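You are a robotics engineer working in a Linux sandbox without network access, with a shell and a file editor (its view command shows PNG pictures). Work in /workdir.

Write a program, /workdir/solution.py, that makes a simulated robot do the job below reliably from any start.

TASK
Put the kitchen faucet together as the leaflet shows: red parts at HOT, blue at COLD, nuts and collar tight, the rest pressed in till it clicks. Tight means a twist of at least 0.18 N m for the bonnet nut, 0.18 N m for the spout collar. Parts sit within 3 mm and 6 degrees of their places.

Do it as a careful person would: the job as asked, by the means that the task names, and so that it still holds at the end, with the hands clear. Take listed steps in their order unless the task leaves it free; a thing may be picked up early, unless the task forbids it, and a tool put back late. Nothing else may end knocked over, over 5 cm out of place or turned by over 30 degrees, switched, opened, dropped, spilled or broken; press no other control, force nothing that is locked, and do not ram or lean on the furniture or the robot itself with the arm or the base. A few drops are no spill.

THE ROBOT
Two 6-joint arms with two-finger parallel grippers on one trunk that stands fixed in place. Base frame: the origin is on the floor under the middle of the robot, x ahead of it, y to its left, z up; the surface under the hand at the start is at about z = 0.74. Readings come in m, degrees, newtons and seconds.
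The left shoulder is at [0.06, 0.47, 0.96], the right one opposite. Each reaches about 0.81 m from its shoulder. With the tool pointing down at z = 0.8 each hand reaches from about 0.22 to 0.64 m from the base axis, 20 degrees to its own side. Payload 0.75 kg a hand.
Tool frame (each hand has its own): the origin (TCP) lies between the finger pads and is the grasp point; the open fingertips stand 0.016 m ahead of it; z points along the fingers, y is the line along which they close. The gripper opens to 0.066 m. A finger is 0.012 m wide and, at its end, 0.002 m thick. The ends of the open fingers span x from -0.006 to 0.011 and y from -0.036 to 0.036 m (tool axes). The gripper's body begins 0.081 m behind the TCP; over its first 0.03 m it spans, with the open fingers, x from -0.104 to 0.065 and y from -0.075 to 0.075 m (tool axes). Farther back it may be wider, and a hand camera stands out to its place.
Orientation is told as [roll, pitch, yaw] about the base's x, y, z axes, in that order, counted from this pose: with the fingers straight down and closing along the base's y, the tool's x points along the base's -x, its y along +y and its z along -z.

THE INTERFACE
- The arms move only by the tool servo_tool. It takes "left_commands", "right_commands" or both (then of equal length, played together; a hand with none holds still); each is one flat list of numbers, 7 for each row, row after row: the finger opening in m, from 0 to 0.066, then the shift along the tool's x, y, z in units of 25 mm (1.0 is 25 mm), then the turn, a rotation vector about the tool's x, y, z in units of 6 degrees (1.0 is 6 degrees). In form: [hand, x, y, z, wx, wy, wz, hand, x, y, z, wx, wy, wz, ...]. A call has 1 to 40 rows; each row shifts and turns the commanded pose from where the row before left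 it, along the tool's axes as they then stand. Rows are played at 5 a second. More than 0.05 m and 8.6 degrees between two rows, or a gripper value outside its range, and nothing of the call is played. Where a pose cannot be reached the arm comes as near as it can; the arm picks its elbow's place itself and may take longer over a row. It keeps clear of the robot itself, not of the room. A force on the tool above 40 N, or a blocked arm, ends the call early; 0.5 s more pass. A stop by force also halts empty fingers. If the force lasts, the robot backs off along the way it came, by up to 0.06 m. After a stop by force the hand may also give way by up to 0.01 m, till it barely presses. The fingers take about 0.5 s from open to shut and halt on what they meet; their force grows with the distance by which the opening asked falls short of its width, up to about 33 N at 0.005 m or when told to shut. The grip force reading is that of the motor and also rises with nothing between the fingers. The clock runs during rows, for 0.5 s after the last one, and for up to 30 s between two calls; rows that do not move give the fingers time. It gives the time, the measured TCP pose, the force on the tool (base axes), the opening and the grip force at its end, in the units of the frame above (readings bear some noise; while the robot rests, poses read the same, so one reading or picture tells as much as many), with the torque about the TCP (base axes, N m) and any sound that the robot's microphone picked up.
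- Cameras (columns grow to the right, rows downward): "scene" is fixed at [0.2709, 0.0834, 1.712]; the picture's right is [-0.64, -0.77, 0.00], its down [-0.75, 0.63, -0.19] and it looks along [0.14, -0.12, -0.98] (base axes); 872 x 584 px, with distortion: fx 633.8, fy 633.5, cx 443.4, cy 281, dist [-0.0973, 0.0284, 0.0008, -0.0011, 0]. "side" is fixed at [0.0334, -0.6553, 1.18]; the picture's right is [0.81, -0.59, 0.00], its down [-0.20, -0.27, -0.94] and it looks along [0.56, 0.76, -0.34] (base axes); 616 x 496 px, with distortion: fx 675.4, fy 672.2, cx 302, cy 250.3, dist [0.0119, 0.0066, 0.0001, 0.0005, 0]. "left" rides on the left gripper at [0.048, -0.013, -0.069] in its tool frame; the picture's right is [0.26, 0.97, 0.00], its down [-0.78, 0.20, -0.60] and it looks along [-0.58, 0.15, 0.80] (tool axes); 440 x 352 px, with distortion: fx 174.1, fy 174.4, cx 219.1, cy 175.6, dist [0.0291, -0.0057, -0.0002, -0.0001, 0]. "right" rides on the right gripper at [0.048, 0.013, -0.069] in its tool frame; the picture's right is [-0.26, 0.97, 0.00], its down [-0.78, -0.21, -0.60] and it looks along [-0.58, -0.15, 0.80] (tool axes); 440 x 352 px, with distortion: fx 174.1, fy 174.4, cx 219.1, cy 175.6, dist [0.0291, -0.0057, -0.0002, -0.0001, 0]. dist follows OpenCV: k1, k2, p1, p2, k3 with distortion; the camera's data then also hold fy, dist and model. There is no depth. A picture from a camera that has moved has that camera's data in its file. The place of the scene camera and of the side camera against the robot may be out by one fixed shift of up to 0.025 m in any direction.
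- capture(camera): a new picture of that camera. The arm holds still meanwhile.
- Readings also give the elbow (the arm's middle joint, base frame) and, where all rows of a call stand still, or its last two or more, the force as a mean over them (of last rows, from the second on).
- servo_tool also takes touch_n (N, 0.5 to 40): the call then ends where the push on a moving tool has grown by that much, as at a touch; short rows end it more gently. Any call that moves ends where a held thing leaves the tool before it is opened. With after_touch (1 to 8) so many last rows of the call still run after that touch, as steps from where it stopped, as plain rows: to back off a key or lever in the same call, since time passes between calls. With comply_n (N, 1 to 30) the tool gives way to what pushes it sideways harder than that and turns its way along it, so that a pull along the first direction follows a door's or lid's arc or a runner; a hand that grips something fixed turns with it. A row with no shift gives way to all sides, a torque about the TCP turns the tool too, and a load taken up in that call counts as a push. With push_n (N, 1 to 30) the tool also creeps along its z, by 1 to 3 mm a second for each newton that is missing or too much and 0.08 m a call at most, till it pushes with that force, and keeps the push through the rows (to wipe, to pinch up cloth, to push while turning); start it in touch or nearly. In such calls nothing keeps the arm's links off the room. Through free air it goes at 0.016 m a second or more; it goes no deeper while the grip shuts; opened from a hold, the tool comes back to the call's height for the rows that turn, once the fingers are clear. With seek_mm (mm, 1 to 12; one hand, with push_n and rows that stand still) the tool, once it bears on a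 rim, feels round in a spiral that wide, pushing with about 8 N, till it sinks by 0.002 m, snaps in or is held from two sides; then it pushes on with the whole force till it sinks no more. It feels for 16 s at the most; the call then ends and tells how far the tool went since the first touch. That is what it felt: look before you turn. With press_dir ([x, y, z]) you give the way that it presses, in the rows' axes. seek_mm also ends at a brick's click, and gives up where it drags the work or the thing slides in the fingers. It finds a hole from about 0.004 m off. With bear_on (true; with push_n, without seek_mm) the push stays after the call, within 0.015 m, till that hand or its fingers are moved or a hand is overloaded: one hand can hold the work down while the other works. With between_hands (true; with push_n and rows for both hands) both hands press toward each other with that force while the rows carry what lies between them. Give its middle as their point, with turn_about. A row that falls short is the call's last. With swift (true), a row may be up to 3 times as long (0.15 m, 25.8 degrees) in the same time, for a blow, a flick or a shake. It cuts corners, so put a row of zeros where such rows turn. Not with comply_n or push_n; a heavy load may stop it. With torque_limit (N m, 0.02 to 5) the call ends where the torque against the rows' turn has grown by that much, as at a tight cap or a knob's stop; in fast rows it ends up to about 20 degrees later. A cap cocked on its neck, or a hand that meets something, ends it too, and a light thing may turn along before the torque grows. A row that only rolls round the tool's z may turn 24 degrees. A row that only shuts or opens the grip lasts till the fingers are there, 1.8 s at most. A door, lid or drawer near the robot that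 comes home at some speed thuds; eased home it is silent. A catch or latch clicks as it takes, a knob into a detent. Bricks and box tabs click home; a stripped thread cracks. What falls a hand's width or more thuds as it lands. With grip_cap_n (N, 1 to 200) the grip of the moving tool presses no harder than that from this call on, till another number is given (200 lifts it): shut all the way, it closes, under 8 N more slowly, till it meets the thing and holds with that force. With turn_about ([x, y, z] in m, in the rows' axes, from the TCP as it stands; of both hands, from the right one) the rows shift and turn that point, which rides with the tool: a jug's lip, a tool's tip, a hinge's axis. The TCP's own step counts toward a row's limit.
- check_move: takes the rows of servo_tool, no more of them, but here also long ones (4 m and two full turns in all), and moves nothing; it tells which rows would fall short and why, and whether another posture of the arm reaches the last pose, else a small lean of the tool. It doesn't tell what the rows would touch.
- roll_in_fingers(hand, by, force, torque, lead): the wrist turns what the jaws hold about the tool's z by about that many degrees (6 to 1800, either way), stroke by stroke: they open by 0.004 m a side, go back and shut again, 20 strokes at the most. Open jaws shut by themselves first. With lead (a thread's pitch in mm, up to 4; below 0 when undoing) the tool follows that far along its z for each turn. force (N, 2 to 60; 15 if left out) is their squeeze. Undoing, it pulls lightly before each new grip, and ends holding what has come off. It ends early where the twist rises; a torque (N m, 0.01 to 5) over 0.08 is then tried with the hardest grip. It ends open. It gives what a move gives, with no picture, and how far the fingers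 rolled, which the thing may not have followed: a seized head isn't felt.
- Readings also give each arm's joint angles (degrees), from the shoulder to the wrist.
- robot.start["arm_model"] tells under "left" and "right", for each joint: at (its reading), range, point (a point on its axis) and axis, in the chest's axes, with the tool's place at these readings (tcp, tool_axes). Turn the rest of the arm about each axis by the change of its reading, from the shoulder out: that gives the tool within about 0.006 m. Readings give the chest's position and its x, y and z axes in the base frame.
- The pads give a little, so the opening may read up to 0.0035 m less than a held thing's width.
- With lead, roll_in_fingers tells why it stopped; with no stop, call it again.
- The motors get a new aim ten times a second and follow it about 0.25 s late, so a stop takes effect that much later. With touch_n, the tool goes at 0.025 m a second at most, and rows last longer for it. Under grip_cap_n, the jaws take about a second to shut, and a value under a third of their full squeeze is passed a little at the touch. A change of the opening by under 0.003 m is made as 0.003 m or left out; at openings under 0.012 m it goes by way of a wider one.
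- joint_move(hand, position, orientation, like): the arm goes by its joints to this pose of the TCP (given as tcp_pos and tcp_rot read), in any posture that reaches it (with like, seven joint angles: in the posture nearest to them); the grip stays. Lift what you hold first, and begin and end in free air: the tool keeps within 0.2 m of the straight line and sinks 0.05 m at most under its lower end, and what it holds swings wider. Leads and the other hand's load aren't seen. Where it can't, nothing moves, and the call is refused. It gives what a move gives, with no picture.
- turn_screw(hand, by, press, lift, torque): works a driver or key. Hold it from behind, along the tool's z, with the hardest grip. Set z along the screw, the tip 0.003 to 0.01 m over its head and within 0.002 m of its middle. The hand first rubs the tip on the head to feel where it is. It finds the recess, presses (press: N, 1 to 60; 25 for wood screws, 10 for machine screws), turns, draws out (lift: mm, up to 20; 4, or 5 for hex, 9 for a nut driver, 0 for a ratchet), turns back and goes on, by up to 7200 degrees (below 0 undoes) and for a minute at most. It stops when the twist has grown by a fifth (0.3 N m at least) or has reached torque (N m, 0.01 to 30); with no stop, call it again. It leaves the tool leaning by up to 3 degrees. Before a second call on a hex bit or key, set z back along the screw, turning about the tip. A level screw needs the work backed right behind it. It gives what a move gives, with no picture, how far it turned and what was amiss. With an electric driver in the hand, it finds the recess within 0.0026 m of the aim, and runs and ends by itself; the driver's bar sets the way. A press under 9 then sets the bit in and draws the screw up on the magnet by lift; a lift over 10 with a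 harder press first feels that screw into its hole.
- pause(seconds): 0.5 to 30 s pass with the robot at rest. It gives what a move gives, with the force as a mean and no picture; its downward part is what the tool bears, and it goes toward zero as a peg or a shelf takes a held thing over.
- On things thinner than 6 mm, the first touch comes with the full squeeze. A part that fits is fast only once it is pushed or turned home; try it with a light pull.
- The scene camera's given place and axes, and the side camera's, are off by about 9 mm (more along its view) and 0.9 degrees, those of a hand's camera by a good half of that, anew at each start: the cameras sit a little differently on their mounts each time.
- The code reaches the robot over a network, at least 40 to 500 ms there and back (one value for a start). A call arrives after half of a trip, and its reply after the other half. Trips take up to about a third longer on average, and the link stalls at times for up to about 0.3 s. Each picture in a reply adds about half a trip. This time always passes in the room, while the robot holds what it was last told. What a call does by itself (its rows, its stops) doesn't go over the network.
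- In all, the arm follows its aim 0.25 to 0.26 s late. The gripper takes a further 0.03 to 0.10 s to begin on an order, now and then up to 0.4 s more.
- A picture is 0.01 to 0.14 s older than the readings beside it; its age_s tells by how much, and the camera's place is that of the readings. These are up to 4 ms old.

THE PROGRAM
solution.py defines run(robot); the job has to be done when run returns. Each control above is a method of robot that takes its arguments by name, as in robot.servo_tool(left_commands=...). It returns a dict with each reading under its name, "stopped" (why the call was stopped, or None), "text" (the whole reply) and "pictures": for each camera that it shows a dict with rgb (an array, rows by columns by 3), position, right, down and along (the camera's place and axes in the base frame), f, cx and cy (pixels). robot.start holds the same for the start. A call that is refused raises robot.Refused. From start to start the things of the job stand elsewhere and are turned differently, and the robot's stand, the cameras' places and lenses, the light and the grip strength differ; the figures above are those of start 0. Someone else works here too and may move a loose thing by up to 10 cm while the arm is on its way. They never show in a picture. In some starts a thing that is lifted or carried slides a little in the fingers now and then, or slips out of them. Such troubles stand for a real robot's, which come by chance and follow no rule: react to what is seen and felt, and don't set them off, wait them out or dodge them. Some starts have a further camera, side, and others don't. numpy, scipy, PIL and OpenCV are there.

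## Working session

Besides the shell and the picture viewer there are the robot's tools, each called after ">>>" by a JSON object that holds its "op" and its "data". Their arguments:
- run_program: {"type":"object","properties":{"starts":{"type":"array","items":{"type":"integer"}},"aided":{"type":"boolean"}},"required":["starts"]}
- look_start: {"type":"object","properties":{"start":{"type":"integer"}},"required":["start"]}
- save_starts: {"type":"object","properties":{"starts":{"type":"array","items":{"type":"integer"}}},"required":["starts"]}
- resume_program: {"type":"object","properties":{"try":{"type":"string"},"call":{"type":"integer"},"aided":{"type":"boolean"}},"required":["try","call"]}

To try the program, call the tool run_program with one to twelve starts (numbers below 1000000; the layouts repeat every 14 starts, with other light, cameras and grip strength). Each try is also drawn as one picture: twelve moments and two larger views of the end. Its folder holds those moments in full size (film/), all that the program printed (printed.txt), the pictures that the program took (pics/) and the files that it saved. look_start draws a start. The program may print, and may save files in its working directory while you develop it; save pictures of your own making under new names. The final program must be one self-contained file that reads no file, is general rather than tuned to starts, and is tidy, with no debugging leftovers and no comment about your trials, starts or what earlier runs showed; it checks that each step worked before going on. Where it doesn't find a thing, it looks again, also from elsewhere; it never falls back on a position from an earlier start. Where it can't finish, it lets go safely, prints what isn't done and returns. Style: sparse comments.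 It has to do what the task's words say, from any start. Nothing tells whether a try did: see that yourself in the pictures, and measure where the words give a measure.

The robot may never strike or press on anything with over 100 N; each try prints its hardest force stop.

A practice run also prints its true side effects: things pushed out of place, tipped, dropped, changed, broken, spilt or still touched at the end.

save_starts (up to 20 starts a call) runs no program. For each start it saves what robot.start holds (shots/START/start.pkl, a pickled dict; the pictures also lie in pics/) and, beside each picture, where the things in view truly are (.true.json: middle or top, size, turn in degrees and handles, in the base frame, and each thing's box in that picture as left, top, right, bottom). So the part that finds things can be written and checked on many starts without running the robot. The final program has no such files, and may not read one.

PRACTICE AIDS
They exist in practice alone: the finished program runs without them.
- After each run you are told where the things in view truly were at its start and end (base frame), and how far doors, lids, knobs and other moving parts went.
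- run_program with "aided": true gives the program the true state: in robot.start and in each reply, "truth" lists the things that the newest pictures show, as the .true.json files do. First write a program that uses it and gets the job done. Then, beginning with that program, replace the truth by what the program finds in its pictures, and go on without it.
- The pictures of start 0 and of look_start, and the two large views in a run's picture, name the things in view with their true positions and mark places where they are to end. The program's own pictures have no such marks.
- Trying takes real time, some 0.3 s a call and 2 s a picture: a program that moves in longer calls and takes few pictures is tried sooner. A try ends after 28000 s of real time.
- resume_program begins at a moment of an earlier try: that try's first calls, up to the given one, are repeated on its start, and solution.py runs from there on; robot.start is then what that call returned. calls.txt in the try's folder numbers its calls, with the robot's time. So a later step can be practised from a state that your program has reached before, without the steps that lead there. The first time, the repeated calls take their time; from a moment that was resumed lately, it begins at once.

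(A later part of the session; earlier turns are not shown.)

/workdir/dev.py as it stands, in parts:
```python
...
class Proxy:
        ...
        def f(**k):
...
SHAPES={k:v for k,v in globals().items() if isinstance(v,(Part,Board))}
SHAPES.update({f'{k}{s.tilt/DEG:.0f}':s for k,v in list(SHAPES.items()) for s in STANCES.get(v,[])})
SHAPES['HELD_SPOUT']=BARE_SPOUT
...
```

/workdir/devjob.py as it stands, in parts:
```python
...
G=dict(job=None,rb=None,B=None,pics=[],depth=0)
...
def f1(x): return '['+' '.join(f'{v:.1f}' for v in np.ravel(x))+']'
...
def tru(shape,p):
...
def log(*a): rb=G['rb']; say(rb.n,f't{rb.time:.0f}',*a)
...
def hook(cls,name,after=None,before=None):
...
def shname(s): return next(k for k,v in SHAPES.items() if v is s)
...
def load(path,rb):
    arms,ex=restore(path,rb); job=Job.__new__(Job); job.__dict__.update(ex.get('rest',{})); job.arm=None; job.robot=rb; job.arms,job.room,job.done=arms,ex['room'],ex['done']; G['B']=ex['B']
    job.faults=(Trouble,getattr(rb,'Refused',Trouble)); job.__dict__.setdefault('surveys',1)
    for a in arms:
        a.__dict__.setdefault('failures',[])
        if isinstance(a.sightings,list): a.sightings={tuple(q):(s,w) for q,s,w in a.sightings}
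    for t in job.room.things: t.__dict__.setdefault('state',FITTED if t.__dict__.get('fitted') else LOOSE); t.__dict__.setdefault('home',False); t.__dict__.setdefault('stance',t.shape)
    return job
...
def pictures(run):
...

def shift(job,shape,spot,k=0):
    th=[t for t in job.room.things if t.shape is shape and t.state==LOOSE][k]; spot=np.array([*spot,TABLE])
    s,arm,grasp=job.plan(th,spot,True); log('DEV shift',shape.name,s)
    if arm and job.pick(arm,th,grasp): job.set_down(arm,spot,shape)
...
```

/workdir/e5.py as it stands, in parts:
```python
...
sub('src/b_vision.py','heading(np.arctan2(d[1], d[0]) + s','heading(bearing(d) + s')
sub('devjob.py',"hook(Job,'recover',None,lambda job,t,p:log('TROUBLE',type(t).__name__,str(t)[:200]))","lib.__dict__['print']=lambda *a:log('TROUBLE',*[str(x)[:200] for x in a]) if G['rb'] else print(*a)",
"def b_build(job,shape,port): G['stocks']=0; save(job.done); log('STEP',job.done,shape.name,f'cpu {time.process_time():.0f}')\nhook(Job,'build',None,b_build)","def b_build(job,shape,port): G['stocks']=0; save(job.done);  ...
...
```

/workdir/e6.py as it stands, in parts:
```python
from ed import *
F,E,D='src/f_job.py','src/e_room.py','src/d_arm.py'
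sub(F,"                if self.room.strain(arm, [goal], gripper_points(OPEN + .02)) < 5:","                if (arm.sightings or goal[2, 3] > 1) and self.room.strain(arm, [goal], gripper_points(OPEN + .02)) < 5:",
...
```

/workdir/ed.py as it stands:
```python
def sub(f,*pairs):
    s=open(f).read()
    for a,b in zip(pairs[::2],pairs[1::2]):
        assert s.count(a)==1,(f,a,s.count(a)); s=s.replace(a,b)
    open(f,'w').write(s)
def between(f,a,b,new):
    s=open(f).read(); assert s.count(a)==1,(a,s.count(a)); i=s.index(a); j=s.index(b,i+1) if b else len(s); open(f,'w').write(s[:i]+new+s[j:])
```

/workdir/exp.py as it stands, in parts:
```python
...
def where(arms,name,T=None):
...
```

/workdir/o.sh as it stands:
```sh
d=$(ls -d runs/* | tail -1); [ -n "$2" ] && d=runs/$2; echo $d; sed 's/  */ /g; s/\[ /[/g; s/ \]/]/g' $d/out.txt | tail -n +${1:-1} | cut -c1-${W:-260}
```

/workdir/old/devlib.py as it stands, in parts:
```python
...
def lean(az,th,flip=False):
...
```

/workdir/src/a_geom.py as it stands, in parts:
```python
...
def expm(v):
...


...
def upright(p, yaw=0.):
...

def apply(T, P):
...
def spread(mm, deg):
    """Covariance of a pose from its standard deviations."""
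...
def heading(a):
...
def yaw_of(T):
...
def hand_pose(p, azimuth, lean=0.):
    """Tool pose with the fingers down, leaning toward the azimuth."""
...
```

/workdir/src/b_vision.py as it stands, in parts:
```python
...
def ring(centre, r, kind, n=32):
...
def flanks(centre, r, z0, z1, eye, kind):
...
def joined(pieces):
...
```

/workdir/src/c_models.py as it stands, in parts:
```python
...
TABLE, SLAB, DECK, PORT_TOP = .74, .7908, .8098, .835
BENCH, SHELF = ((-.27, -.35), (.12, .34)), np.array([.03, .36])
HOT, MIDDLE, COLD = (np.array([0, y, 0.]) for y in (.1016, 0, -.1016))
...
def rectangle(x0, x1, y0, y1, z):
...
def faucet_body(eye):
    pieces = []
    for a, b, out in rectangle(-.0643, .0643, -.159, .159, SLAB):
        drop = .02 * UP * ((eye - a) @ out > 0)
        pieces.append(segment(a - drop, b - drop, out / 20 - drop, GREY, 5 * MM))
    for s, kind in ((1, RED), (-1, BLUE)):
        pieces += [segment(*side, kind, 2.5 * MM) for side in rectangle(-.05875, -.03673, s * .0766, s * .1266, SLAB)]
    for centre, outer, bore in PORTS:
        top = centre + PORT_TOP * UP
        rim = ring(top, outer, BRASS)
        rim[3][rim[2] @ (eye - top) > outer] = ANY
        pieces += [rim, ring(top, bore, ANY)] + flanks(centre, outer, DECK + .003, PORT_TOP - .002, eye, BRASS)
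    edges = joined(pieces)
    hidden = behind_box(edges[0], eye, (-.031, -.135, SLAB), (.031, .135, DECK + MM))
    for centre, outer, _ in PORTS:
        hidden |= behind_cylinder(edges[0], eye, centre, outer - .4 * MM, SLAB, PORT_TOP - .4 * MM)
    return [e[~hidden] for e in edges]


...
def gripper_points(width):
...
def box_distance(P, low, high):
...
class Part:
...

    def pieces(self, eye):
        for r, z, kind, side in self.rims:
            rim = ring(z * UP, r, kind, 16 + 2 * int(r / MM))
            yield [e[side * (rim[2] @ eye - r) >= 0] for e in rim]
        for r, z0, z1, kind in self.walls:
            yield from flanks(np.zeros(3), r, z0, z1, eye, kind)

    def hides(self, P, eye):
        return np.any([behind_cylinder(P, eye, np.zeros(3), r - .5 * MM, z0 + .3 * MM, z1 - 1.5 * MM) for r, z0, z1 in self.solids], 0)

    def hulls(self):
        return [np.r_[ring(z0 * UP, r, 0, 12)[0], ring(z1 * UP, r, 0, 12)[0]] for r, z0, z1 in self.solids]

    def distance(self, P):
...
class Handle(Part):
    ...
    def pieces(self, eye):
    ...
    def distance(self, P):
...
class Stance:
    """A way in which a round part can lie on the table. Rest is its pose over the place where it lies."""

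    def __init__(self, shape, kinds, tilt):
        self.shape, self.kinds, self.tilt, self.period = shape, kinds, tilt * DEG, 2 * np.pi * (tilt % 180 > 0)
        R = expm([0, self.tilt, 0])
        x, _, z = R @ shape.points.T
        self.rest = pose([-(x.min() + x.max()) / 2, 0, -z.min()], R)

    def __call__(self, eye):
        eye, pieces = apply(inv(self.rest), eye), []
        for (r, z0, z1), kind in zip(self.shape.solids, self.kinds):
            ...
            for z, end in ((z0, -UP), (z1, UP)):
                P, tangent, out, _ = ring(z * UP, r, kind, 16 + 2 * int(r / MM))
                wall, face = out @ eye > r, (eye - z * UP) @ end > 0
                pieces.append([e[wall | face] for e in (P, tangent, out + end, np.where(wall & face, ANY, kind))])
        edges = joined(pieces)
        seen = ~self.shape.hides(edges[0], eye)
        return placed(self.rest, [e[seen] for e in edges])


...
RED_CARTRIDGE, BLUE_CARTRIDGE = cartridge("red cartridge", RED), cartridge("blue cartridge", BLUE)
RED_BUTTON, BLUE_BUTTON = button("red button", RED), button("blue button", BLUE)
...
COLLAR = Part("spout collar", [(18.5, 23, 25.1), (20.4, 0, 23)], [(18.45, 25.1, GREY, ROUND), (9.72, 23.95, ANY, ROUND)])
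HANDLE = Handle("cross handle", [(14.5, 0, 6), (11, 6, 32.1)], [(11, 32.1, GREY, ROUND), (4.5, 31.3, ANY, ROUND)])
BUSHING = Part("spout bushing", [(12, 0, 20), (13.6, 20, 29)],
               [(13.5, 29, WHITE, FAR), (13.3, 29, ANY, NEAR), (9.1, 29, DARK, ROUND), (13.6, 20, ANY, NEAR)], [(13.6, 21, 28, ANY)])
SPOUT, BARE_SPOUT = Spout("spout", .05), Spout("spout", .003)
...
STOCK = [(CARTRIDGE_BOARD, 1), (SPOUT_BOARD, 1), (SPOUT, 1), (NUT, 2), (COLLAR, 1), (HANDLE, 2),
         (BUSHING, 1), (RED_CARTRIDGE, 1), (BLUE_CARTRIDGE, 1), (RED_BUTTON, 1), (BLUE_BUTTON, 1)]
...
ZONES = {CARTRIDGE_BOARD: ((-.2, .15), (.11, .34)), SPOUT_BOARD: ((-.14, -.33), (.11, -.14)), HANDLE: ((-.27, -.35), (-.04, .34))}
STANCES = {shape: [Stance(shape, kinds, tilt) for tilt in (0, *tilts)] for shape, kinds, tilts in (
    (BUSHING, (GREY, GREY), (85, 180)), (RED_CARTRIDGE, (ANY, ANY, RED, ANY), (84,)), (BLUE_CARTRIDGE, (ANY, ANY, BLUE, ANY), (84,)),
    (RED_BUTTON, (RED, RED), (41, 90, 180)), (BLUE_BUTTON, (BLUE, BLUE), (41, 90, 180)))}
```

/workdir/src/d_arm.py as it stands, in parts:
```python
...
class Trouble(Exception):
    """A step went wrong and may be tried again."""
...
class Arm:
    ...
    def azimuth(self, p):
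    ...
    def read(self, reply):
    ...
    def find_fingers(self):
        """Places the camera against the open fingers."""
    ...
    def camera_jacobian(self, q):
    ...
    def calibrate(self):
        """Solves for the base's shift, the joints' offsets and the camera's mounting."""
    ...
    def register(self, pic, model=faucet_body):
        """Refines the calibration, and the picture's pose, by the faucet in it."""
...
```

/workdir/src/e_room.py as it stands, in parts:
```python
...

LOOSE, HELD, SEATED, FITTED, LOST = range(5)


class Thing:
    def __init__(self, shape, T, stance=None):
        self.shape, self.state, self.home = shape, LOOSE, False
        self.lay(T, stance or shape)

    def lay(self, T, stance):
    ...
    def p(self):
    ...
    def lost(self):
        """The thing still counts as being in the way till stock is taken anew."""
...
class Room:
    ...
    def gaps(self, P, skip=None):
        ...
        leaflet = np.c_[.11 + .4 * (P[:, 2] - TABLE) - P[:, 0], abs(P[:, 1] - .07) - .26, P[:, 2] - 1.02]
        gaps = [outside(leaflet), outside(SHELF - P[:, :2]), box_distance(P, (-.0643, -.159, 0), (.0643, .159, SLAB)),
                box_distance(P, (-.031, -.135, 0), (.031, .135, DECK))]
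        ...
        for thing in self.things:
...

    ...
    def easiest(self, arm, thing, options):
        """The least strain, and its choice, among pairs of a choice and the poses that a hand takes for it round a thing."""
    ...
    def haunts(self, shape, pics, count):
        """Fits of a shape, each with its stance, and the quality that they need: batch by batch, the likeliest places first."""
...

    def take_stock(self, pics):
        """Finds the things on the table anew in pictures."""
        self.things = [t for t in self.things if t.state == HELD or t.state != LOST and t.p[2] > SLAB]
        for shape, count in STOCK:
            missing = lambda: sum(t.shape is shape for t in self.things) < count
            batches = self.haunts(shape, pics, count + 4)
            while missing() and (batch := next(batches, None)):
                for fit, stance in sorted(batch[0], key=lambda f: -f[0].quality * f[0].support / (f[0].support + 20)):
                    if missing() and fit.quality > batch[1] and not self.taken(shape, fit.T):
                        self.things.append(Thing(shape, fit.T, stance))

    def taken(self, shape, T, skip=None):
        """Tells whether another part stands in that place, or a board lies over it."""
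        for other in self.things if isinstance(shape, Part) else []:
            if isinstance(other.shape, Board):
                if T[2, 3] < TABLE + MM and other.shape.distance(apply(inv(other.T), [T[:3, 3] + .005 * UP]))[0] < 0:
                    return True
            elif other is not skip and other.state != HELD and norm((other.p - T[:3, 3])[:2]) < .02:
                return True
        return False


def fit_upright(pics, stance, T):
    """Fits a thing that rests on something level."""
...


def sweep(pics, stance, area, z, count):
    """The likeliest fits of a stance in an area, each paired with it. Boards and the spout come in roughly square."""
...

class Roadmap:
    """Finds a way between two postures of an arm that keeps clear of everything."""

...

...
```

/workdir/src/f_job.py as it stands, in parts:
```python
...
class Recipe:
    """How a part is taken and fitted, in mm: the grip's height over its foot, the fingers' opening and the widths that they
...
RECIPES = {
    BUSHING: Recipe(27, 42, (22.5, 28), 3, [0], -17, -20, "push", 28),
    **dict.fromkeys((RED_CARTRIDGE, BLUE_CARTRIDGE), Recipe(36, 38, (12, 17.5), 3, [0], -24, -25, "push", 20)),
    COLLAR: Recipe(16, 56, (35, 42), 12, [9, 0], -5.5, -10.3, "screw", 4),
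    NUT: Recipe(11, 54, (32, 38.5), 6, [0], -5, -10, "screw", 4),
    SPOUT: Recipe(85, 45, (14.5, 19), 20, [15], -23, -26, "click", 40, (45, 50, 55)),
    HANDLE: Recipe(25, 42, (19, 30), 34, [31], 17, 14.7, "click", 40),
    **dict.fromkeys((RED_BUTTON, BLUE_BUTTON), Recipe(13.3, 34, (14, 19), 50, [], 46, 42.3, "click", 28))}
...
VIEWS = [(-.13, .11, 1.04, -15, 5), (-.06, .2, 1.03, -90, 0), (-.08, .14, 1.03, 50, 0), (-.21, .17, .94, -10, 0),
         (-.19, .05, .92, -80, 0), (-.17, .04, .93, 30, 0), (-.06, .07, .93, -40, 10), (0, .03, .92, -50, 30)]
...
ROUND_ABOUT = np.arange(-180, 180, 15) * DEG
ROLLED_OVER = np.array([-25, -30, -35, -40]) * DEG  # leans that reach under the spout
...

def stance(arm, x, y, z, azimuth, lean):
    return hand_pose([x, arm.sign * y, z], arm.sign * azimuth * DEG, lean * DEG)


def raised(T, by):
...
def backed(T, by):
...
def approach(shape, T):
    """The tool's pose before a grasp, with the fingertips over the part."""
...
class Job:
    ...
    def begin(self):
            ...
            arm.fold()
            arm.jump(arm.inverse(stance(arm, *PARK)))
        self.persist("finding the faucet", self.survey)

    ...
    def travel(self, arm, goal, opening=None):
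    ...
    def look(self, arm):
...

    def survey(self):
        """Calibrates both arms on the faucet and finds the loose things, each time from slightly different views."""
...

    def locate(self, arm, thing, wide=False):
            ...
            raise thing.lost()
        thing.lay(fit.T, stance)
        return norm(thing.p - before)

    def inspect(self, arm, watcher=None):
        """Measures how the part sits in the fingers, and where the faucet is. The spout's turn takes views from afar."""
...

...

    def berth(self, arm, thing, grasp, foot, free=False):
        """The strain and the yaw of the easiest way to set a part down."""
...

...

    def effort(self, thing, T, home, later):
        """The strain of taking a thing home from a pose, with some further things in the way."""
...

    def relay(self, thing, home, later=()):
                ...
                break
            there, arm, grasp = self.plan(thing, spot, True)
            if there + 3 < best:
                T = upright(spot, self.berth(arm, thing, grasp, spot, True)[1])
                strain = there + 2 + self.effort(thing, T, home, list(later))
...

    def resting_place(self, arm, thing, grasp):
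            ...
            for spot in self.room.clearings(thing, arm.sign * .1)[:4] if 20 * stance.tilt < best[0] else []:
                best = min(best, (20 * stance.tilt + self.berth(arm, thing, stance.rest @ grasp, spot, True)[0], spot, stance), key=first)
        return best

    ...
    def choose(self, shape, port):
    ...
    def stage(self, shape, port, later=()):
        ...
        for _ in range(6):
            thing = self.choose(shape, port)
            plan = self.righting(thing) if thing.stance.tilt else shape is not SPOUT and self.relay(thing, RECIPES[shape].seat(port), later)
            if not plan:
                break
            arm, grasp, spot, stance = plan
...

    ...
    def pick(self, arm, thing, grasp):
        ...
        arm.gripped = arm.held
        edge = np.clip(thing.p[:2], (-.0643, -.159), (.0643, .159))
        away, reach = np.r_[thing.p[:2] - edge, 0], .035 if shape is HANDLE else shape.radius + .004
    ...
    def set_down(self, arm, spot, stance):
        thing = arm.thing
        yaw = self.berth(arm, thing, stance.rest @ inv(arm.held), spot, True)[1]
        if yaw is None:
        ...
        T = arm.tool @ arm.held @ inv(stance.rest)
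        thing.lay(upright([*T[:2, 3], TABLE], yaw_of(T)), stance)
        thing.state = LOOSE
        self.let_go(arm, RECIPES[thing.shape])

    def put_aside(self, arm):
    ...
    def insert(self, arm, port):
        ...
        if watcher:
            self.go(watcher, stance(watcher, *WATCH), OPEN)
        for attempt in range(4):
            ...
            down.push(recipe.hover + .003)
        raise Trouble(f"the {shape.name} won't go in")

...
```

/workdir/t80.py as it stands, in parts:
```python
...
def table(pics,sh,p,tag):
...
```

View /workdir/v/a.png

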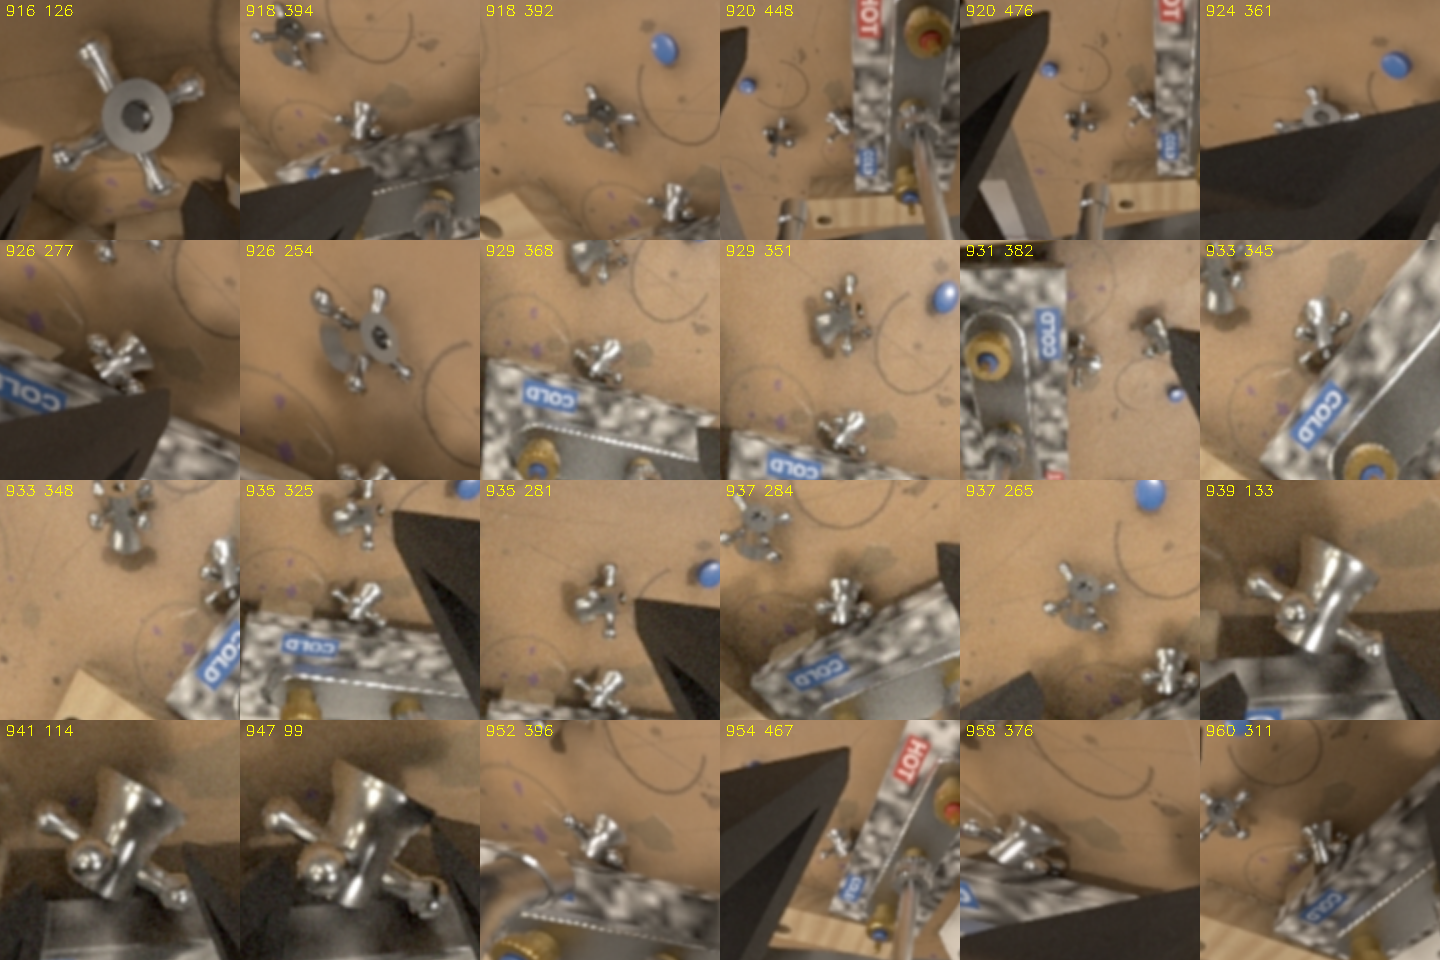

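```bash
cd /workdir && W=200 sh o.sh 1 039_start92 | grep -v "way " | cut -d' ' -f1,3- | awk '$1>=205 && $1<=345' | sed 's/alt \[[^]]*\] //' | cut -c1-150 | head -48; for a in 79:722:735 83:618:630; do IFS=: read s a b <<< $a; W=200 sh o.sh 1 039_start$s | grep -v "way " | cut -d' ' -f1,3- | awk -v a=$a -v b=$b '$1>=a && $1<=b'; done; grep -h "stock" runs/039_start79/out.txt runs/039_start83/out.txt | grep -o "spout board [^]]*], spout [^]]*]"
```

```text
208 stroke 12 6 10 l F[-9.1 5.5 2.4] Mz 0.10 w 40.0
214 stroke 8 10 13 l F[-11.1 9.3 3.2] Mz 0.13 w 40.0
222 stroke 11 13 14 l F[-6.8 5.5 1.7] Mz 0.14 w 37.6
230 stroke 8 8 12 l F[-10.3 7.5 0.5] Mz 0.12 w 40.2
237 stroke 8 7 12 l F[-11.6 6.3 0.6] Mz 0.12 w 39.6
244 stroke 9 12 13 l F[-10.3 7.7 0.0] Mz 0.13 w 37.6
250 stroke 10 10 14 l F[-13.6 9.5 0.8] Mz 0.14 w 40.2
256 stroke 6 6 10 l F[-12.0 9.0 0.0] Mz 0.10 w 39.6
262 stroke -1 8 10 l F[-10.4 8.3 0.2] Mz 0.10 w 37.6
268 stroke 9 6 12 l F[-11.0 7.4 -0.6] Mz 0.12 w 40.2
274 stroke 9 10 14 l F[-12.5 10.5 0.6] Mz 0.14 w 39.6
280 stroke 5 9 11 l F[-7.9 5.3 0.1] Mz 0.11 w 37.6
286 stroke 3 6 8 l F[-13.1 11.2 1.0] Mz 0.08 w 40.2
292 stroke 13 11 11 l F[-11.8 9.1 -1.1] Mz 0.11 w 39.8
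300 stroke 8 8 13 l F[-11.5 7.7 -0.3] Mz 0.13 w 37.6
307 stroke 7 6 10 l F[-12.7 9.7 0.5] Mz 0.10 w 40.2
314 stroke 12 26 37 l F[-6.1 2.8 1.5] Mz 0.37 w 40.0
319 STOP stopped in row 4 (left hand): the force on the tool passed its limit at 44 N (the readings are from after the 
320 TROUBLE spout collar: stopped in row 4 (left hand): the force on the tool passed its limit at 44 N (the readings are from after the stop); the com
322 stroke 51 l F[16.9 -21.4 -7.0] Mz 0.51 w 39.6
322 strokes right 35.0 [66. 16.]
332 stroke 24 12 62 r F[-7.5 -10.5 1.8] Mz 0.62 w 38.2
336 stroke 55 r F[14.3 12.0 4.3] Mz 0.55 w 40.0
338 CHECK spout collar reg[0.2 -0.1 0.1] rise 0.7 q 0.76 yaw -0.0 | true-est [0.4 -0.1 0.3] yaw -2 tilt 0
338 STEP 4 bonnet nut cpu 85
338 pick left bonnet nut [-160.8 187.5 740.4] az -45 lean 10 strain 0.4
341 locate reg[-0.2 0.3 0.6] q 0.64 s 73 d [-0.1 -0.1 -0.0] | true-est [-0.1 0.2 -0.4] yaw -7 tilt 0
343 locate reg[-0.0 0.1 0.7] q 0.68 s 78 d [0.1 -0.2 0.0] | true-est [-0.2 0.4 -0.3] yaw -7 tilt 0
728 set down
728 pick right spout [37.2 -188.9 742.0] az 95 lean 45 strain 3.2
731 TROUBLE spout: the spout isn't in its place
623 set down
623 pick right spout [84.1 -213.3 742.1] az 86 lean 45 strain 2.8
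626 TROUBLE spout: the spout isn't in its place
spout board [-35.3 -213.4 740.4], spout [37.2 -188.9 742.0]
spout board [-39.2 -217.7 740.0], spout [32.6 -190.9 741.9]
spout board [16.1 -245.9 740.4], spout [84.1 -213.3 742.1]
spout board [0.8 -248.2 740.4], spout [74.5 -215.9 742.0]
```

```bash
cd /workdir && cp -r src old/src_039 && python - <<'E'
from ed import *
C='src/c_models.py'; R='src/e_room.py'; F='src/f_job.py'
sub(C,'''            yield from flanks(np.zeros(3), r, z0, z1, eye, kind)

    def hides''','''            yield from flanks(np.zeros(3), r, z0, z1, eye, kind)
        yield from self.limbs(eye)

    def limbs(self, eye):
        return []

    def hides''',
'''    def pieces(self, eye):
        yield from super().pieces(eye)
        for ball''','''    def limbs(self, eye):
        for ball''',
'''"""A way in which a round part can lie on the table.''','''"""A way in which a part can lie on the table.''',
'''        R = expm([0, self.tilt, 0])
''','''        R = expm([0, self.tilt, 0]) @ expm(UP * shape.period / 2)
''',
'''        edges = joined(pieces)
        seen = ~self.shape.hides(edges[0], eye)''','''        edges = joined([*pieces, *self.shape.limbs(eye)])
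        seen = ~self.shape.hides(edges[0], eye)''',
'''[(14.5, 0, 6), (11, 6, 32.1)]''','''[(14.3, 0, 2), (11, 2, 32.1)]''')
between(C,'STANCES = {',None,'''STANCES = {shape: [Stance(shape, kinds, tilt) for tilt in tilts] for shape, kinds, tilts in (
    (BUSHING, (GREY, GREY), (0, 85, 180)), (RED_CARTRIDGE, (ANY, ANY, RED, ANY), (0, 84)), (BLUE_CARTRIDGE, (ANY, ANY, BLUE, ANY), (0, 84)),
    (RED_BUTTON, (ANY, RED), (0, 41, 90, 180)), (BLUE_BUTTON, (ANY, BLUE), (0, 41, 90, 180)))}
STANCES[HANDLE] = [HANDLE, Stance(HANDLE, (GREY, GREY), 56)]
''')
E
python t80.py 'blue index button' 039_start83:850 035_start83:908 039_start87:800 | cut -c5-; python t80.py 'cross handle' 039_start93:690
```

```text
start83 873 t180 1 0: 0.57/23=13 (4)  0: 0.69/40=27 (4)  41: 0.55/31=17 (4)  90: 0.53/33=17 (2)  180: 0.62/58=36 (1) 0.2s
start83 survey 871 t180 10 0: 0.82/199=164 (1)  0: 0.75/261=196 (1)  41: 0.68/262=177 (1)  90: 0.51/257=132 (2)  180: 0.60/348=208 (1) 1.9s
start83 901 t180 1 0: 0.52/21=11 (4)  0: 0.66/38=25 (5)  41: 0.74/25=19 (5)  90: 0.53/31=16 (2)  180: 0.65/62=40 (1) 0.2s
start83 survey 899 t180 11 0: 0.57/127=72 (1)  0: 0.51/166=85 (1)  41: 0.55/186=102 (1)  90: 0.40/178=72 (1)  180: 0.61/326=197 (1) 1.9s
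start83 903 t180 1 0: 0.46/19=9 (4)  0: 0.46/27=12 (5)  41: 0.71/24=17 (5)  90: 0.47/32=15 (4)  180: 0.60/57=35 (1) 0.2s
start83 905 t180 1 0: 0.40/16=6 (5)  0: 0.34/20=7 (4)  41: 0.50/24=12 (5)  90: 0.36/24=9 (3)  180: 0.60/57=34 (1) 0.3s
start83 926 t180 1 0: 0.39/16=6 (3)  0: 0.61/35=21 (4)  41: 0.38/22=8 (2)  90: 0.49/31=15 (1)  180: 0.57/54=31 (1) 0.3s
start83 928 t180 1 0: 0.48/19=9 (3)  0: 0.32/18=6 (2)  41: 0.42/23=10 (3)  90: 0.48/33=16 (1)  180: 0.61/58=35 (1) 0.3s
start83 959 t180 1 0: 0.52/21=11 (4)  0: 0.63/39=24 (5)  41: 0.63/33=21 (6)  90: 0.48/28=13 (1)  180: 0.66/61=40 (1) 0.3s
start83 survey 956 t180 13 0: 0.65/256=167 (0)  0: 0.57/324=184 (0)  41: 0.62/359=221 (1)  90: 0.45/364=163 (2)  180: 0.57/527=299 (0) 2.6s
start83 962 t180 1 0: 0.49/19=9 (5)  0: 0.50/32=16 (5)  41: 0.46/26=12 (6)  90: 0.48/27=13 (1)  180: 0.73/66=48 (1) 0.2s
start83 967 t180 1 0: 0.39/16=6 (6)  0: 0.37/24=9 (7)  41: 0.35/20=7 (6)  90: 0.34/24=8 (6)  180: 0.64/58=37 (1) 0.2s
start83 992 t180 1 0: 0.38/15=6 (1)  0: 0.34/20=7 (1)  41: 0.56/30=17 (1)  90: 0.41/29=12 (1)  180: 0.51/49=25 (0) 0.2s
start83 survey 990 t180 8 0: 0.64/138=88 (0)  0: 0.58/174=101 (0)  41: 0.57/201=115 (0)  90: 0.46/204=94 (2)  180: 0.60/295=176 (1) 1.5s
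start83 994 t180 1 0: 0.37/15=5 (3)  0: 0.25/15=4 (2)  41: 0.46/26=12 (2)  90: 0.53/33=17 (1)  180: 0.60/57=34 (1) 0.3s
start83 996 t180 1 0: 0.53/21=11 (5)  0: 0.62/36=22 (5)  41: 0.47/25=12 (3)  90: 0.48/28=13 (1)  180: 0.62/59=36 (1) 0.2s
start83 999 t180 1 0: 0.47/19=9 (6)  0: 0.56/32=18 (5)  41: 0.40/22=9 (6)  90: 0.46/31=14 (4)  180: 0.53/49=26 (0) 0.2s
start83 survey 1025 t180 10 0: 0.75/180=136 (1)  0: 0.68/238=163 (1)  41: 0.64/237=152 (1)  90: 0.49/232=115 (1)  180: 0.62/349=214 (1) 1.9s
start83 935 t39 1 0: 0.20/8=2 (1)  0: 0.73/38=28 (2)  41: 0.65/37=24 (1)  90: 0.29/21=6 (6)  180: 0.33/29=10 (1) 0.3s
start83 survey 933 t39 11 0: 0.76/249=188 (1)  0: 0.58/282=163 (1)  41: 0.81/418=338 (1)  90: 0.54/332=181 (2)  180: 0.44/353=156 (1) 2.1s
start83 937 t39 1 0: 0.30/12=4 (1)  0: 0.62/32=20 (2)  41: 0.62/36=23 (1)  90: 0.25/18=4 (1)  180: 0.47/41=19 (2) 0.3s
start83 943 t39 1 0: 0.37/15=5 (1)  0: 0.50/26=13 (1)  41: 0.65/37=24 (1)  90: 0.29/18=5 (0)  180: 0.41/36=15 (1) 0.3s
start83 950 t40 1 0: 0.26/10=3 (0)  0: 0.67/35=23 (2)  41: 0.64/37=24 (1)  90: 0.38/28=11 (1)  180: 0.23/15=3 (24) 0.3s
start83 954 t40 1 0: 0.33/13=4 (0)  0: 0.68/35=23 (2)  41: 0.65/38=25 (1)  90: 0.33/24=8 (1)  180: 0.27/24=6 (0) 0.3s
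start83 957 t40 1 0: 0.35/14=5 (1)  0: 0.45/23=10 (2)  41: 0.49/28=14 (1)  90: 0.28/16=5 (1)  180: 0.34/29=10 (1) 0.3s
start83 977 t40 1 0: 0.45/18=8 (2)  0: 0.21/12=3 (1)  41: 0.67/33=22 (1)  90: 0.55/38=21 (3)  180: 0.34/32=11 (5) 0.3s
start83 1003 t40 1 0: 0.43/17=7 (2)  0: 0.28/16=4 (2)  41: 0.70/24=17 (1)  90: 0.54/36=19 (3)  180: 0.33/32=10 (5) 0.3s
start83 survey 1001 t40 11 0: 0.75/230=172 (2)  0: 0.59/263=155 (2)  41: 0.83/394=326 (1)  90: 0.50/331=165 (1)  180: 0.46/341=158 (1) 2.2s
start83 1005 t40 1 0: 0.43/17=7 (2)  0: 0.24/14=3 (2)  41: 0.65/22=14 (1)  90: 0.47/30=14 (4)  180: 0.27/26=7 (6) 0.2s
start83 1008 t40 1 0: 0.28/11=3 (1)  0: 0.22/13=3 (1)  41: 0.48/24=12 (2)  90: 0.44/26=11 (4)  180: 0.26/25=6 (5) 0.2s
start83 1014 t40 1 0: 0.35/14=5 (0)  0: 0.28/16=5 (2)  41: 0.60/29=17 (2)  90: 0.54/36=19 (4)  180: 0.34/32=11 (5) 0.2s
start83 1016 t40 1 0: 0.31/12=4 (2)  0: 0.29/17=5 (1)  41: 0.54/18=10 (2)  90: 0.57/38=21 (4)  180: 0.32/30=10 (5) 0.2s
start83 1021 t40 1 0: 0.24/9=2 (1)  0: 0.21/12=3 (1)  41: 0.45/23=10 (2)  90: 0.47/30=14 (4)  180: 0.24/23=6 (4) 0.2s
start83 survey 1049 t90 11 0: 0.41/114=46 (0)  0: 0.40/161=64 (1)  41: 0.49/210=102 (1)  90: 0.68/374=254 (1)  180: 0.36/236=85 (1) 2.1s
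start87 854 t0 1 0: 0.90/36=32 (1)  0: 0.86/50=43 (1)  41: 0.60/20=12 (1)  90: 0.52/33=17 (3)  180: 0.32/31=10 (4) 0.2s
start87 856 t0 1 0: 0.90/36=32 (1)  0: 0.76/44=34 (1)  41: 0.60/20=12 (1)  90: 0.46/31=14 (4)  180: 0.31/29=9 (5) 0.2s
start87 862 t0 1 0: 0.86/34=30 (0)  0: 0.74/43=32 (0)  41: 0.41/22=9 (1)  90: 0.52/30=16 (2)  180: 0.32/30=10 (6) 0.2s
039_start93 693 t0 1 0: 0.61/80=49 (0)  0: 0.61/80=49 (0)  56: 0.25/53=13 (5) 0.2s
039_start93 695 t0 1 0: 0.50/65=33 (0)  0: 0.50/65=33 (0)  56: 0.30/54=16 (9) 0.2s
039_start93 701 t0 1 0: 0.57/72=41 (1)  0: 0.57/72=41 (1)  56: 0.24/46=11 (8) 0.2s
039_start93 742 t56 1 0: 0.41/56=23 (5)  0: 0.41/56=23 (5)  56: 0.32/70=23 (20) 0.2s
039_start93 survey 740 t56 16 0: 0.35/471=166 (5)  0: 0.35/471=166 (5)  56: 0.44/878=386 (1) 2.9s
039_start93 745 t56 1 0: 0.35/47=16 (10)  0: 0.35/47=16 (10)  56: 0.39/85=33 (9) 0.2s
039_start93 747 t56 1 0: 0.36/47=17 (37)  0: 0.36/47=17 (37)  56: 0.37/81=30 (7) 0.2s
039_start93 765 t56 1 0: 0.23/9=2 (31)  0: 0.23/9=2 (31)  56: 0.28/30=8 (29) 0.2sTraceback (most recent call last):
  File "/workdir/t80.py", line 15, in <module>
    table([picture(run,d)],sh,apply(B,t['centre']),f"{run} {d['n']} t{t['tilt']}")
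    ~~~~~^^^^^^^^^^^^^^^^^^^^^^^^^^^^^^^^^^^^^^^^^^^^^^^^^^^^^^^^^^^^^^^^^^^^^^^^^
  File "/workdir/t80.py", line 5, in table
    f=max((f for f,_ in sweep(pics,st,area,TABLE,3)),key=lambda f:f.score); o.append(f"{st.tilt/DEG:.0f}: {f.quality:.2f}/{f.support:.0f}={f.score:.0f} ({norm((f.T[:3,3]-p)[:2])*1000:.0f})")
ValueError: max() iterable argument is empty
```

```bash
cd /workdir && python - <<'E'
from ed import *
C='src/c_models.py'; R='src/e_room.py'; F='src/f_job.py'
sub(C,'''                P, tangent, out, _ = ring(z * UP, r, kind, 16 + 2 * int(r / MM))
                wall, face = out @ eye > r, (eye - z * UP) @ end > 0
                pieces.append([e[wall | face] for e in (P, tangent, out + end, np.where(wall & face, ANY, kind))])
        edges = joined([*pieces, *self.shape.limbs(eye)])
''','''                P, tangent, out, kinds = ring(z * UP, r, kind, 16 + 2 * int(r / MM))
                pieces.append([e[(out @ eye > r) | ((eye - z * UP) @ end > 0)] for e in (P, tangent, out + end, kinds)])
        edges = joined([*pieces, *self.shape.limbs(eye)])
        edges[3][self.shape.hides(edges[0], 2 * edges[0] - eye)] = ANY
''','(RED_BUTTON, (ANY, RED)','(RED_BUTTON, (RED, RED)','(BLUE_BUTTON, (ANY, BLUE)','(BLUE_BUTTON, (BLUE, BLUE)')
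sub(R,'''self.shape, self.state, self.home = shape, LOOSE, False''','''self.shape, self.state, self.home, self.doubtful = shape, LOOSE, False, False''')
between(R,'    def take_stock','def fit_upright','''    def take_stock(self, pics):
        """Finds the things on the table anew in pictures, and tells whether all are there."""
        self.things = [t for t in self.things if t.state == HELD or t.state != LOST and t.p[2] > SLAB]
        for shape, count in STOCK:
            missing = lambda: sum(t.shape is shape for t in self.things) < count
            batches = self.haunts(shape, pics, count + 4)
            while missing() and (batch := next(batches, None)):
                for fit, stance in sorted(batch[0], key=lambda f: -f[0].quality * f[0].support / (f[0].support + 20)):
                    if missing() and fit.quality > batch[1] and not self.taken(shape, fit.T):
                        self.things.append(Thing(shape, fit.T, stance))
        return len(self.things) == sum(count for _, count in STOCK)

    def taken(self, shape, T, skip=None):
        """Tells whether another part stands in that place, or a board or the slab lies over it."""
        others, P = [t for t in self.things if t is not skip and t.state != HELD], T[None, :3, 3] + 5 * MM * UP
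        roofs = [t.shape.distance(apply(inv(t.T), P)) for t in others if isinstance(t.shape, Board)] + [box_distance(P, *SLAB_BOX)]
        near = any(norm((t.p - P[0])[:2]) < .02 for t in others if isinstance(t.shape, Part))
        return isinstance(shape, Part) and (near or T[2, 3] < TABLE + MM and np.min(roofs) < 0)


''')
sub(R,'box_distance(P, (-.0643, -.159, 0), (.0643, .159, SLAB)),','box_distance(P, *SLAB_BOX),')
sub(C,'''BENCH, SHELF = ''','''SLAB_BOX = np.array([(-.0643, -.159, 0), (.0643, .159, SLAB)])
BENCH, SHELF = ''','rectangle(-.0643, .0643, -.159, .159, SLAB)','rectangle(*SLAB_BOX.T[:2].ravel(), SLAB)')
sub(F,'np.clip(thing.p[:2], (-.0643, -.159), (.0643, .159))','np.clip(thing.p[:2], *SLAB_BOX[:, :2])')
between(F,'    def survey(self)','    def inspect(self','''    def tour(self, arm, change):
        """Calibrates an arm on the faucet in a round of views, and returns their pictures."""
        pics = []
        for goal in [stance(arm, *(view + change)) for view in VIEWS]:
            if (arm.sightings or goal[2, 3] > 1) and self.room.strain(arm, [goal], gripper_points(OPEN + .02)) < 5:
                self.travel(arm, goal, None if arm.thing else OPEN)
                if not arm.finger_fit:
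                    arm.find_fingers()
                pics.append(self.look(arm))
        if len(arm.sightings) < 3 or not arm.finger_fit:
            raise Trouble(f"the {arm.side} camera hasn't made out the faucet and its own fingers")
        for pic in reversed(pics):
            arm.register(pic, self.room.faucet)
        arm.calibrate()
        for pic in pics:
            pic.T = arm.camera_jacobian(pic.q)[0]
        return pics

    def survey(self):
        """Finds the loose things, each time from slightly different views, and from some more if one is missing."""
        pics = []
        for _ in range(2):
            turn, self.surveys = 2.4 * self.surveys, self.surveys + 1
            for arm in self.arms:
                pics += self.tour(arm, np.r_[.02 * heading(turn), 15 * np.sin(turn), 0] * (turn > 0))
            if self.room.take_stock(pics):
                break
        for thing in self.room.things:
            thing.doubtful = thing.shape in STANCES and thing.p[2] < SLAB and (self.surveys > 1 or thing.stance.tilt > 0)

    def examine(self, thing):
        """Tells by close views from several sides how a thing lies that may have toppled."""
        pics, T = [], thing.T @ inv(thing.stance.rest)
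        for arm, turn in itertools.product(sorted(self.arms, key=lambda a: -a.sign * thing.p[1]), (-70, 0, 70)):
            goal = backed(hand_pose(T[:3, 3], arm.azimuth(thing.p) + turn * DEG, 15 * DEG), .085)
            if len(pics) < 3 and self.room.strain(arm, [goal], gripper_points(OPEN + .02)) < 8:
                self.travel(arm, goal, OPEN)
                pics.append(self.look(arm))
        if pics:
            fit, lying = likeliest(pics, STANCES[thing.shape], T[:2, 3])
            if fit.quality < .3:
                raise thing.lost()
            thing.lay(fit.T, lying)
        thing.doubtful = False

    def locate(self, arm, thing, wide=False):
        """Looks at a loose thing from close by. Tells how far it is from where it was thought to be."""
        pic, before, T = self.look(arm), thing.p, thing.T @ inv(thing.stance.rest)
        fits = [fit_upright([pic], thing.stance, T)]
        if wide and thing.shape is not SPOUT:
            fits += [fit for fit, _ in sweep([pic], thing.stance, T[:2, 3] + VICINITY, T[2, 3], 3)]
        fit = max(fits, key=lambda f: f.score * (1.4 if f is fits[0] else not self.room.taken(thing.shape, f.T, thing)))
        if fit.quality < .3:
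            raise thing.lost()
        thing.lay(fit.T, thing.stance)
        return norm(thing.p - before)

''')
sub(R,'''class Roadmap:''','''def likeliest(pics, stances, place):
    """The best fit near a place on the table, and its stance. Each picture may be a little off on its own."""
    merit = lambda fit, stance: sum(Fit([(pic, pic.T)], stance, fit.T, spread(1, .5), (2, 1.5, 1.5)).score for pic in pics)
    fits = [fit for stance in stances for fit in sweep(pics, stance, place + VICINITY, TABLE, 5)]
    return max(fits, key=lambda fit: merit(*fit))


class Roadmap:''','''LOOSE, HELD, SEATED, FITTED, LOST = range(5)
''','''LOOSE, HELD, SEATED, FITTED, LOST = range(5)
VICINITY = np.array([[-.03], [.03]])
''')
sub(F,'''thing.doubtful = thing.shape in STANCES and thing.p[2] < SLAB and (self.surveys > 1 or thing.stance.tilt > 0)''','''thing.doubtful = thing.stance.tilt or self.surveys > 1 and thing.shape in STANCES and thing.p[2] < TABLE + 2 * MM''')
between(F,'    def berth(self','    def effort(self','''    def berth(self, arm, thing, grasp, foot, stance=None):
        """The strain and the yaw of the easiest way to set a part on a port or, in some stance, on the table.

        A lying part isn't left with its top away from the arm, which couldn't right it then."""
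        yaws = np.arange(0, 2 * np.pi, thing.shape.period) if thing.shape.period and not stance else ROUND_ABOUT
        if stance and stance.tilt:
            yaws = yaws[np.cos(yaws - arm.azimuth(foot)) < .1]
        ends = [(yaw, upright(foot, yaw) @ (stance or thing.shape).rest @ grasp) for yaw in yaws]
        return self.room.easiest(arm, thing, [(yaw, [T, raised(T, .05), backed(T, .03)]) for yaw, T in ends])

    def grasp(self, arm, thing, lean):
        """The strain and the pose of the easiest grasp at a lean."""
        shape, recipe = thing.shape, RECIPES[thing.shape]
        azimuths = {HANDLE: np.arange(1, 8, 2) * np.pi / 4, SPOUT: np.array([75, 90]) * DEG}.get(shape, ROUND_ABOUT)
        if thing.stance.tilt and thing.stance.period:
            azimuths = 0, np.pi
        grasps = [recipe.grasp(azimuth, lean, thing.stance.rest) for azimuth in azimuths]
        ends = [(grasp, thing.T @ grasp) for grasp in grasps if shape is not HANDLE or grasp[2, 2] < -.55]
        strain, grasp = self.room.easiest(arm, thing, [(grasp, [T, approach(shape, T), raised(T, .04)]) for grasp, T in ends])
        return strain + 4 * (lean < 0), arm, grasp

    def plan(self, thing, foot, stance=None):
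        """The strain, the arm and the grasp with which a thing is best taken to a port, or to the table."""
        best = np.inf, None, None
        for leans in (RECIPES[thing.shape].leans, ROLLED_OVER)[:2 if stance else 1]:
            options = [self.grasp(arm, thing, lean) for arm in self.arms for lean in leans if best[0] > 7]
            for strain, arm, grasp in sorted(options, key=first):
                if strain < best[0]:
                    best = min(best, (strain + self.berth(arm, thing, grasp, foot, stance)[0], arm, grasp), key=first)
        return best

''')
sub(F,'self.plan(thing, spot, True)','self.plan(thing, spot, thing.shape)','self.berth(arm, thing, grasp, spot, True)[1]','self.berth(arm, thing, grasp, spot, thing.shape)[1]',
'self.berth(arm, thing, stance.rest @ grasp, spot, True)[0]','self.berth(arm, thing, grasp, spot, stance)[0]',
'self.berth(arm, thing, stance.rest @ inv(arm.held), spot, True)[1]','self.berth(arm, thing, inv(arm.held), spot, stance)[1]',
'''            thing = self.choose(shape, port)
            plan =''','''            thing = self.choose(shape, port)
            if thing.doubtful:
                self.examine(thing)
            plan =''',
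'''        thing.lay(upright([*T[:2, 3], TABLE], yaw_of(T)), stance)
        thing.state = LOOSE
''','''        thing.state, thing.doubtful = LOOSE, thing.stance.tilt > 0
        thing.lay(upright([*T[:2, 3], TABLE], yaw_of(T)), stance)
''',
'''        raise Trouble(f"the {shape.name} won't go in")''','''        if shape in STANCES:
            thing = arm.thing
            self.put_aside(arm)
            thing.doubtful = True
        raise Trouble(f"the {shape.name} won't go in")''',
'HANDLE: Recipe(25, 42, (19, 30)','HANDLE: Recipe(25, 42, (19, 34)')
s=open(F).read().replace('stance(arm, *','station(arm, *').replace('def stance(arm','def station(arm').replace('stance(watcher','station(watcher').replace('fit, lying = likeliest','fit, stance = likeliest').replace('thing.lay(fit.T, lying)','thing.lay(fit.T, stance)'); open(F,'w').write(s)
D='devjob.py'
sub(D,"t.__dict__.setdefault('home',False);","t.__dict__.setdefault('home',False); t.__dict__.setdefault('doubtful',False);",'job.plan(th,spot,True)','job.plan(th,spot,shape)')
open(D,'a').write('''def a_exam(r,c,job,th):
    for P in G['pics'][c:]: P['tag']='examine'; P['L'].append((shname(th.stance),th.T@inv(th.stance.rest)))
    log('  EXAMINE',th.shape.name,len(G['pics'])-c,'views -> tilt',round(th.stance.tilt/DEG),f1(th.p*1000),tru(th.shape,th.p))
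hook(Job,'examine',a_exam,lambda job,th:len(G['pics']))
''')
sub('dev.py',"for s in STANCES.get(v,[])}","for s in STANCES.get(v,[]) if s is not v}")
E
grep -n "stance(" src/*.py | grep -v "distance\|isinstance"; python t80.py 'blue index button' 039_start83:850 035_start83:908 | cut -c5- | awk '{print $1,$2,$3,$4,$5,$9,$10,$12,$13,$15,$16,$18,$19}' | head -40
```

```text
start83 873 t180 1 0: 0.67/39=26 (4) 0.53/30=16 (4) 0.48/29=14 (2) 0.60/57=34 (1)
start83 survey 871 t180 10 0: 0.76/265=201 41: 0.72/279=201 90: 0.50/252=127 180: 0.60/348=208
start83 901 t180 1 0: 0.67/39=26 (5) 0.71/24=17 (5) 0.48/33=16 (4) 0.69/65=45 (1)
start83 survey 899 t180 11 0: 0.52/169=87 41: 0.61/206=125 90: 0.44/192=84 180: 0.60/323=194
start83 903 t180 1 0: 0.49/29=14 (5) 0.74/25=18 (5) 0.48/33=16 (4) 0.61/58=35 (1)
start83 905 t180 1 0: 0.32/18=6 (4) 0.49/24=12 (5) 0.40/27=11 (4) 0.62/59=37 (1)
start83 926 t180 1 0: 0.61/35=22 (4) 0.66/37=24 (4) 0.53/34=18 (1) 0.56/53=29 (1)
start83 928 t180 1 0: 0.32/18=6 (2) 0.42/23=10 (3) 0.48/33=16 (2) 0.64/61=39 (1)
start83 959 t180 1 0: 0.53/33=18 (5) 0.61/33=20 (6) 0.48/33=16 (3) 0.67/61=41 (1)
start83 survey 956 t180 13 0: 0.57/327=187 41: 0.60/348=208 90: 0.42/336=141 180: 0.57/531=304
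start83 962 t180 1 0: 0.50/31=16 (5) 0.43/24=10 (6) 0.47/27=12 (1) 0.73/67=49 (1)
start83 967 t180 1 0: 0.36/23=8 (7) 0.36/25=9 (4) 0.35/24=9 (7) 0.62/56=34 (1)
start83 992 t180 1 0: 0.33/19=6 (1) 0.56/30=17 (1) 0.47/33=16 (1) 0.54/51=27 (0)
start83 survey 990 t180 8 0: 0.57/172=99 41: 0.60/208=124 90: 0.45/201=91 180: 0.60/295=176
start83 994 t180 1 0: 0.62/36=22 (4) 0.44/25=11 (2) 0.54/33=18 (1) 0.60/57=35 (1)
start83 996 t180 1 0: 0.61/35=22 (5) 0.56/29=16 (3) 0.43/29=12 (3) 0.63/60=38 (1)
start83 999 t180 1 0: 0.53/30=16 (5) 0.38/22=8 (7) 0.43/28=12 (4) 0.55/51=28 (0)
start83 survey 1025 t180 10 0: 0.68/235=160 41: 0.65/242=158 90: 0.44/210=91 180: 0.62/351=217
start83 935 t39 1 0: 0.74/39=29 (2) 0.68/40=27 (1) 0.27/20=5 (0) 0.56/49=27 (2)
start83 survey 933 t39 11 0: 0.60/291=174 41: 0.83/427=354 90: 0.54/366=198 180: 0.46/362=165
start83 937 t39 1 0: 0.69/35=24 (2) 0.63/37=23 (1) 0.20/15=3 (4) 0.49/43=21 (2)
start83 943 t39 1 0: 0.45/24=11 (1) 0.67/38=26 (1) 0.25/18=4 (3) 0.38/33=13 (1)
start83 950 t40 1 0: 0.68/35=24 (2) 0.68/39=26 (1) 0.29/21=6 (3) 0.46/40=18 (2)
start83 954 t40 1 0: 0.69/35=25 (2) 0.63/37=23 (1) 0.26/19=5 (3) 0.27/23=6 (0)
start83 957 t40 1 0: 0.46/23=11 (1) 0.51/29=15 (1) 0.29/21=6 (3) 0.31/27=8 (1)
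start83 977 t40 1 0: 0.21/12=2 (1) 0.80/55=44 (1) 0.54/38=20 (3) 0.33/32=11 (5)
start83 1003 t40 1 0: 0.30/17=5 (2) 0.67/45=30 (2) 0.54/36=19 (3) 0.32/30=9 (5)
start83 survey 1001 t40 11 0: 0.61/271=165 41: 0.84/400=336 90: 0.49/324=159 180: 0.48/355=171
start83 1005 t40 1 0: 0.26/15=4 (2) 0.60/40=24 (2) 0.51/35=18 (3) 0.29/28=8 (6)
start83 1008 t40 1 0: 0.27/16=4 (1) 0.53/35=18 (2) 0.46/27=13 (4) 0.29/28=8 (5)
start83 1014 t40 1 0: 0.29/17=5 (2) 0.63/42=26 (2) 0.55/36=20 (4) 0.35/33=11 (5)
start83 1016 t40 1 0: 0.31/18=6 (1) 0.54/18=10 (2) 0.58/39=23 (4) 0.33/31=10 (5)
start83 1021 t40 1 0: 0.23/13=3 (1) 0.56/27=15 (2) 0.41/25=10 (4) 0.25/24=6 (4)
start83 survey 1049 t90 11 0: 0.42/168=70 41: 0.49/212=104 90: 0.65/357=231 180: 0.36/239=86
```

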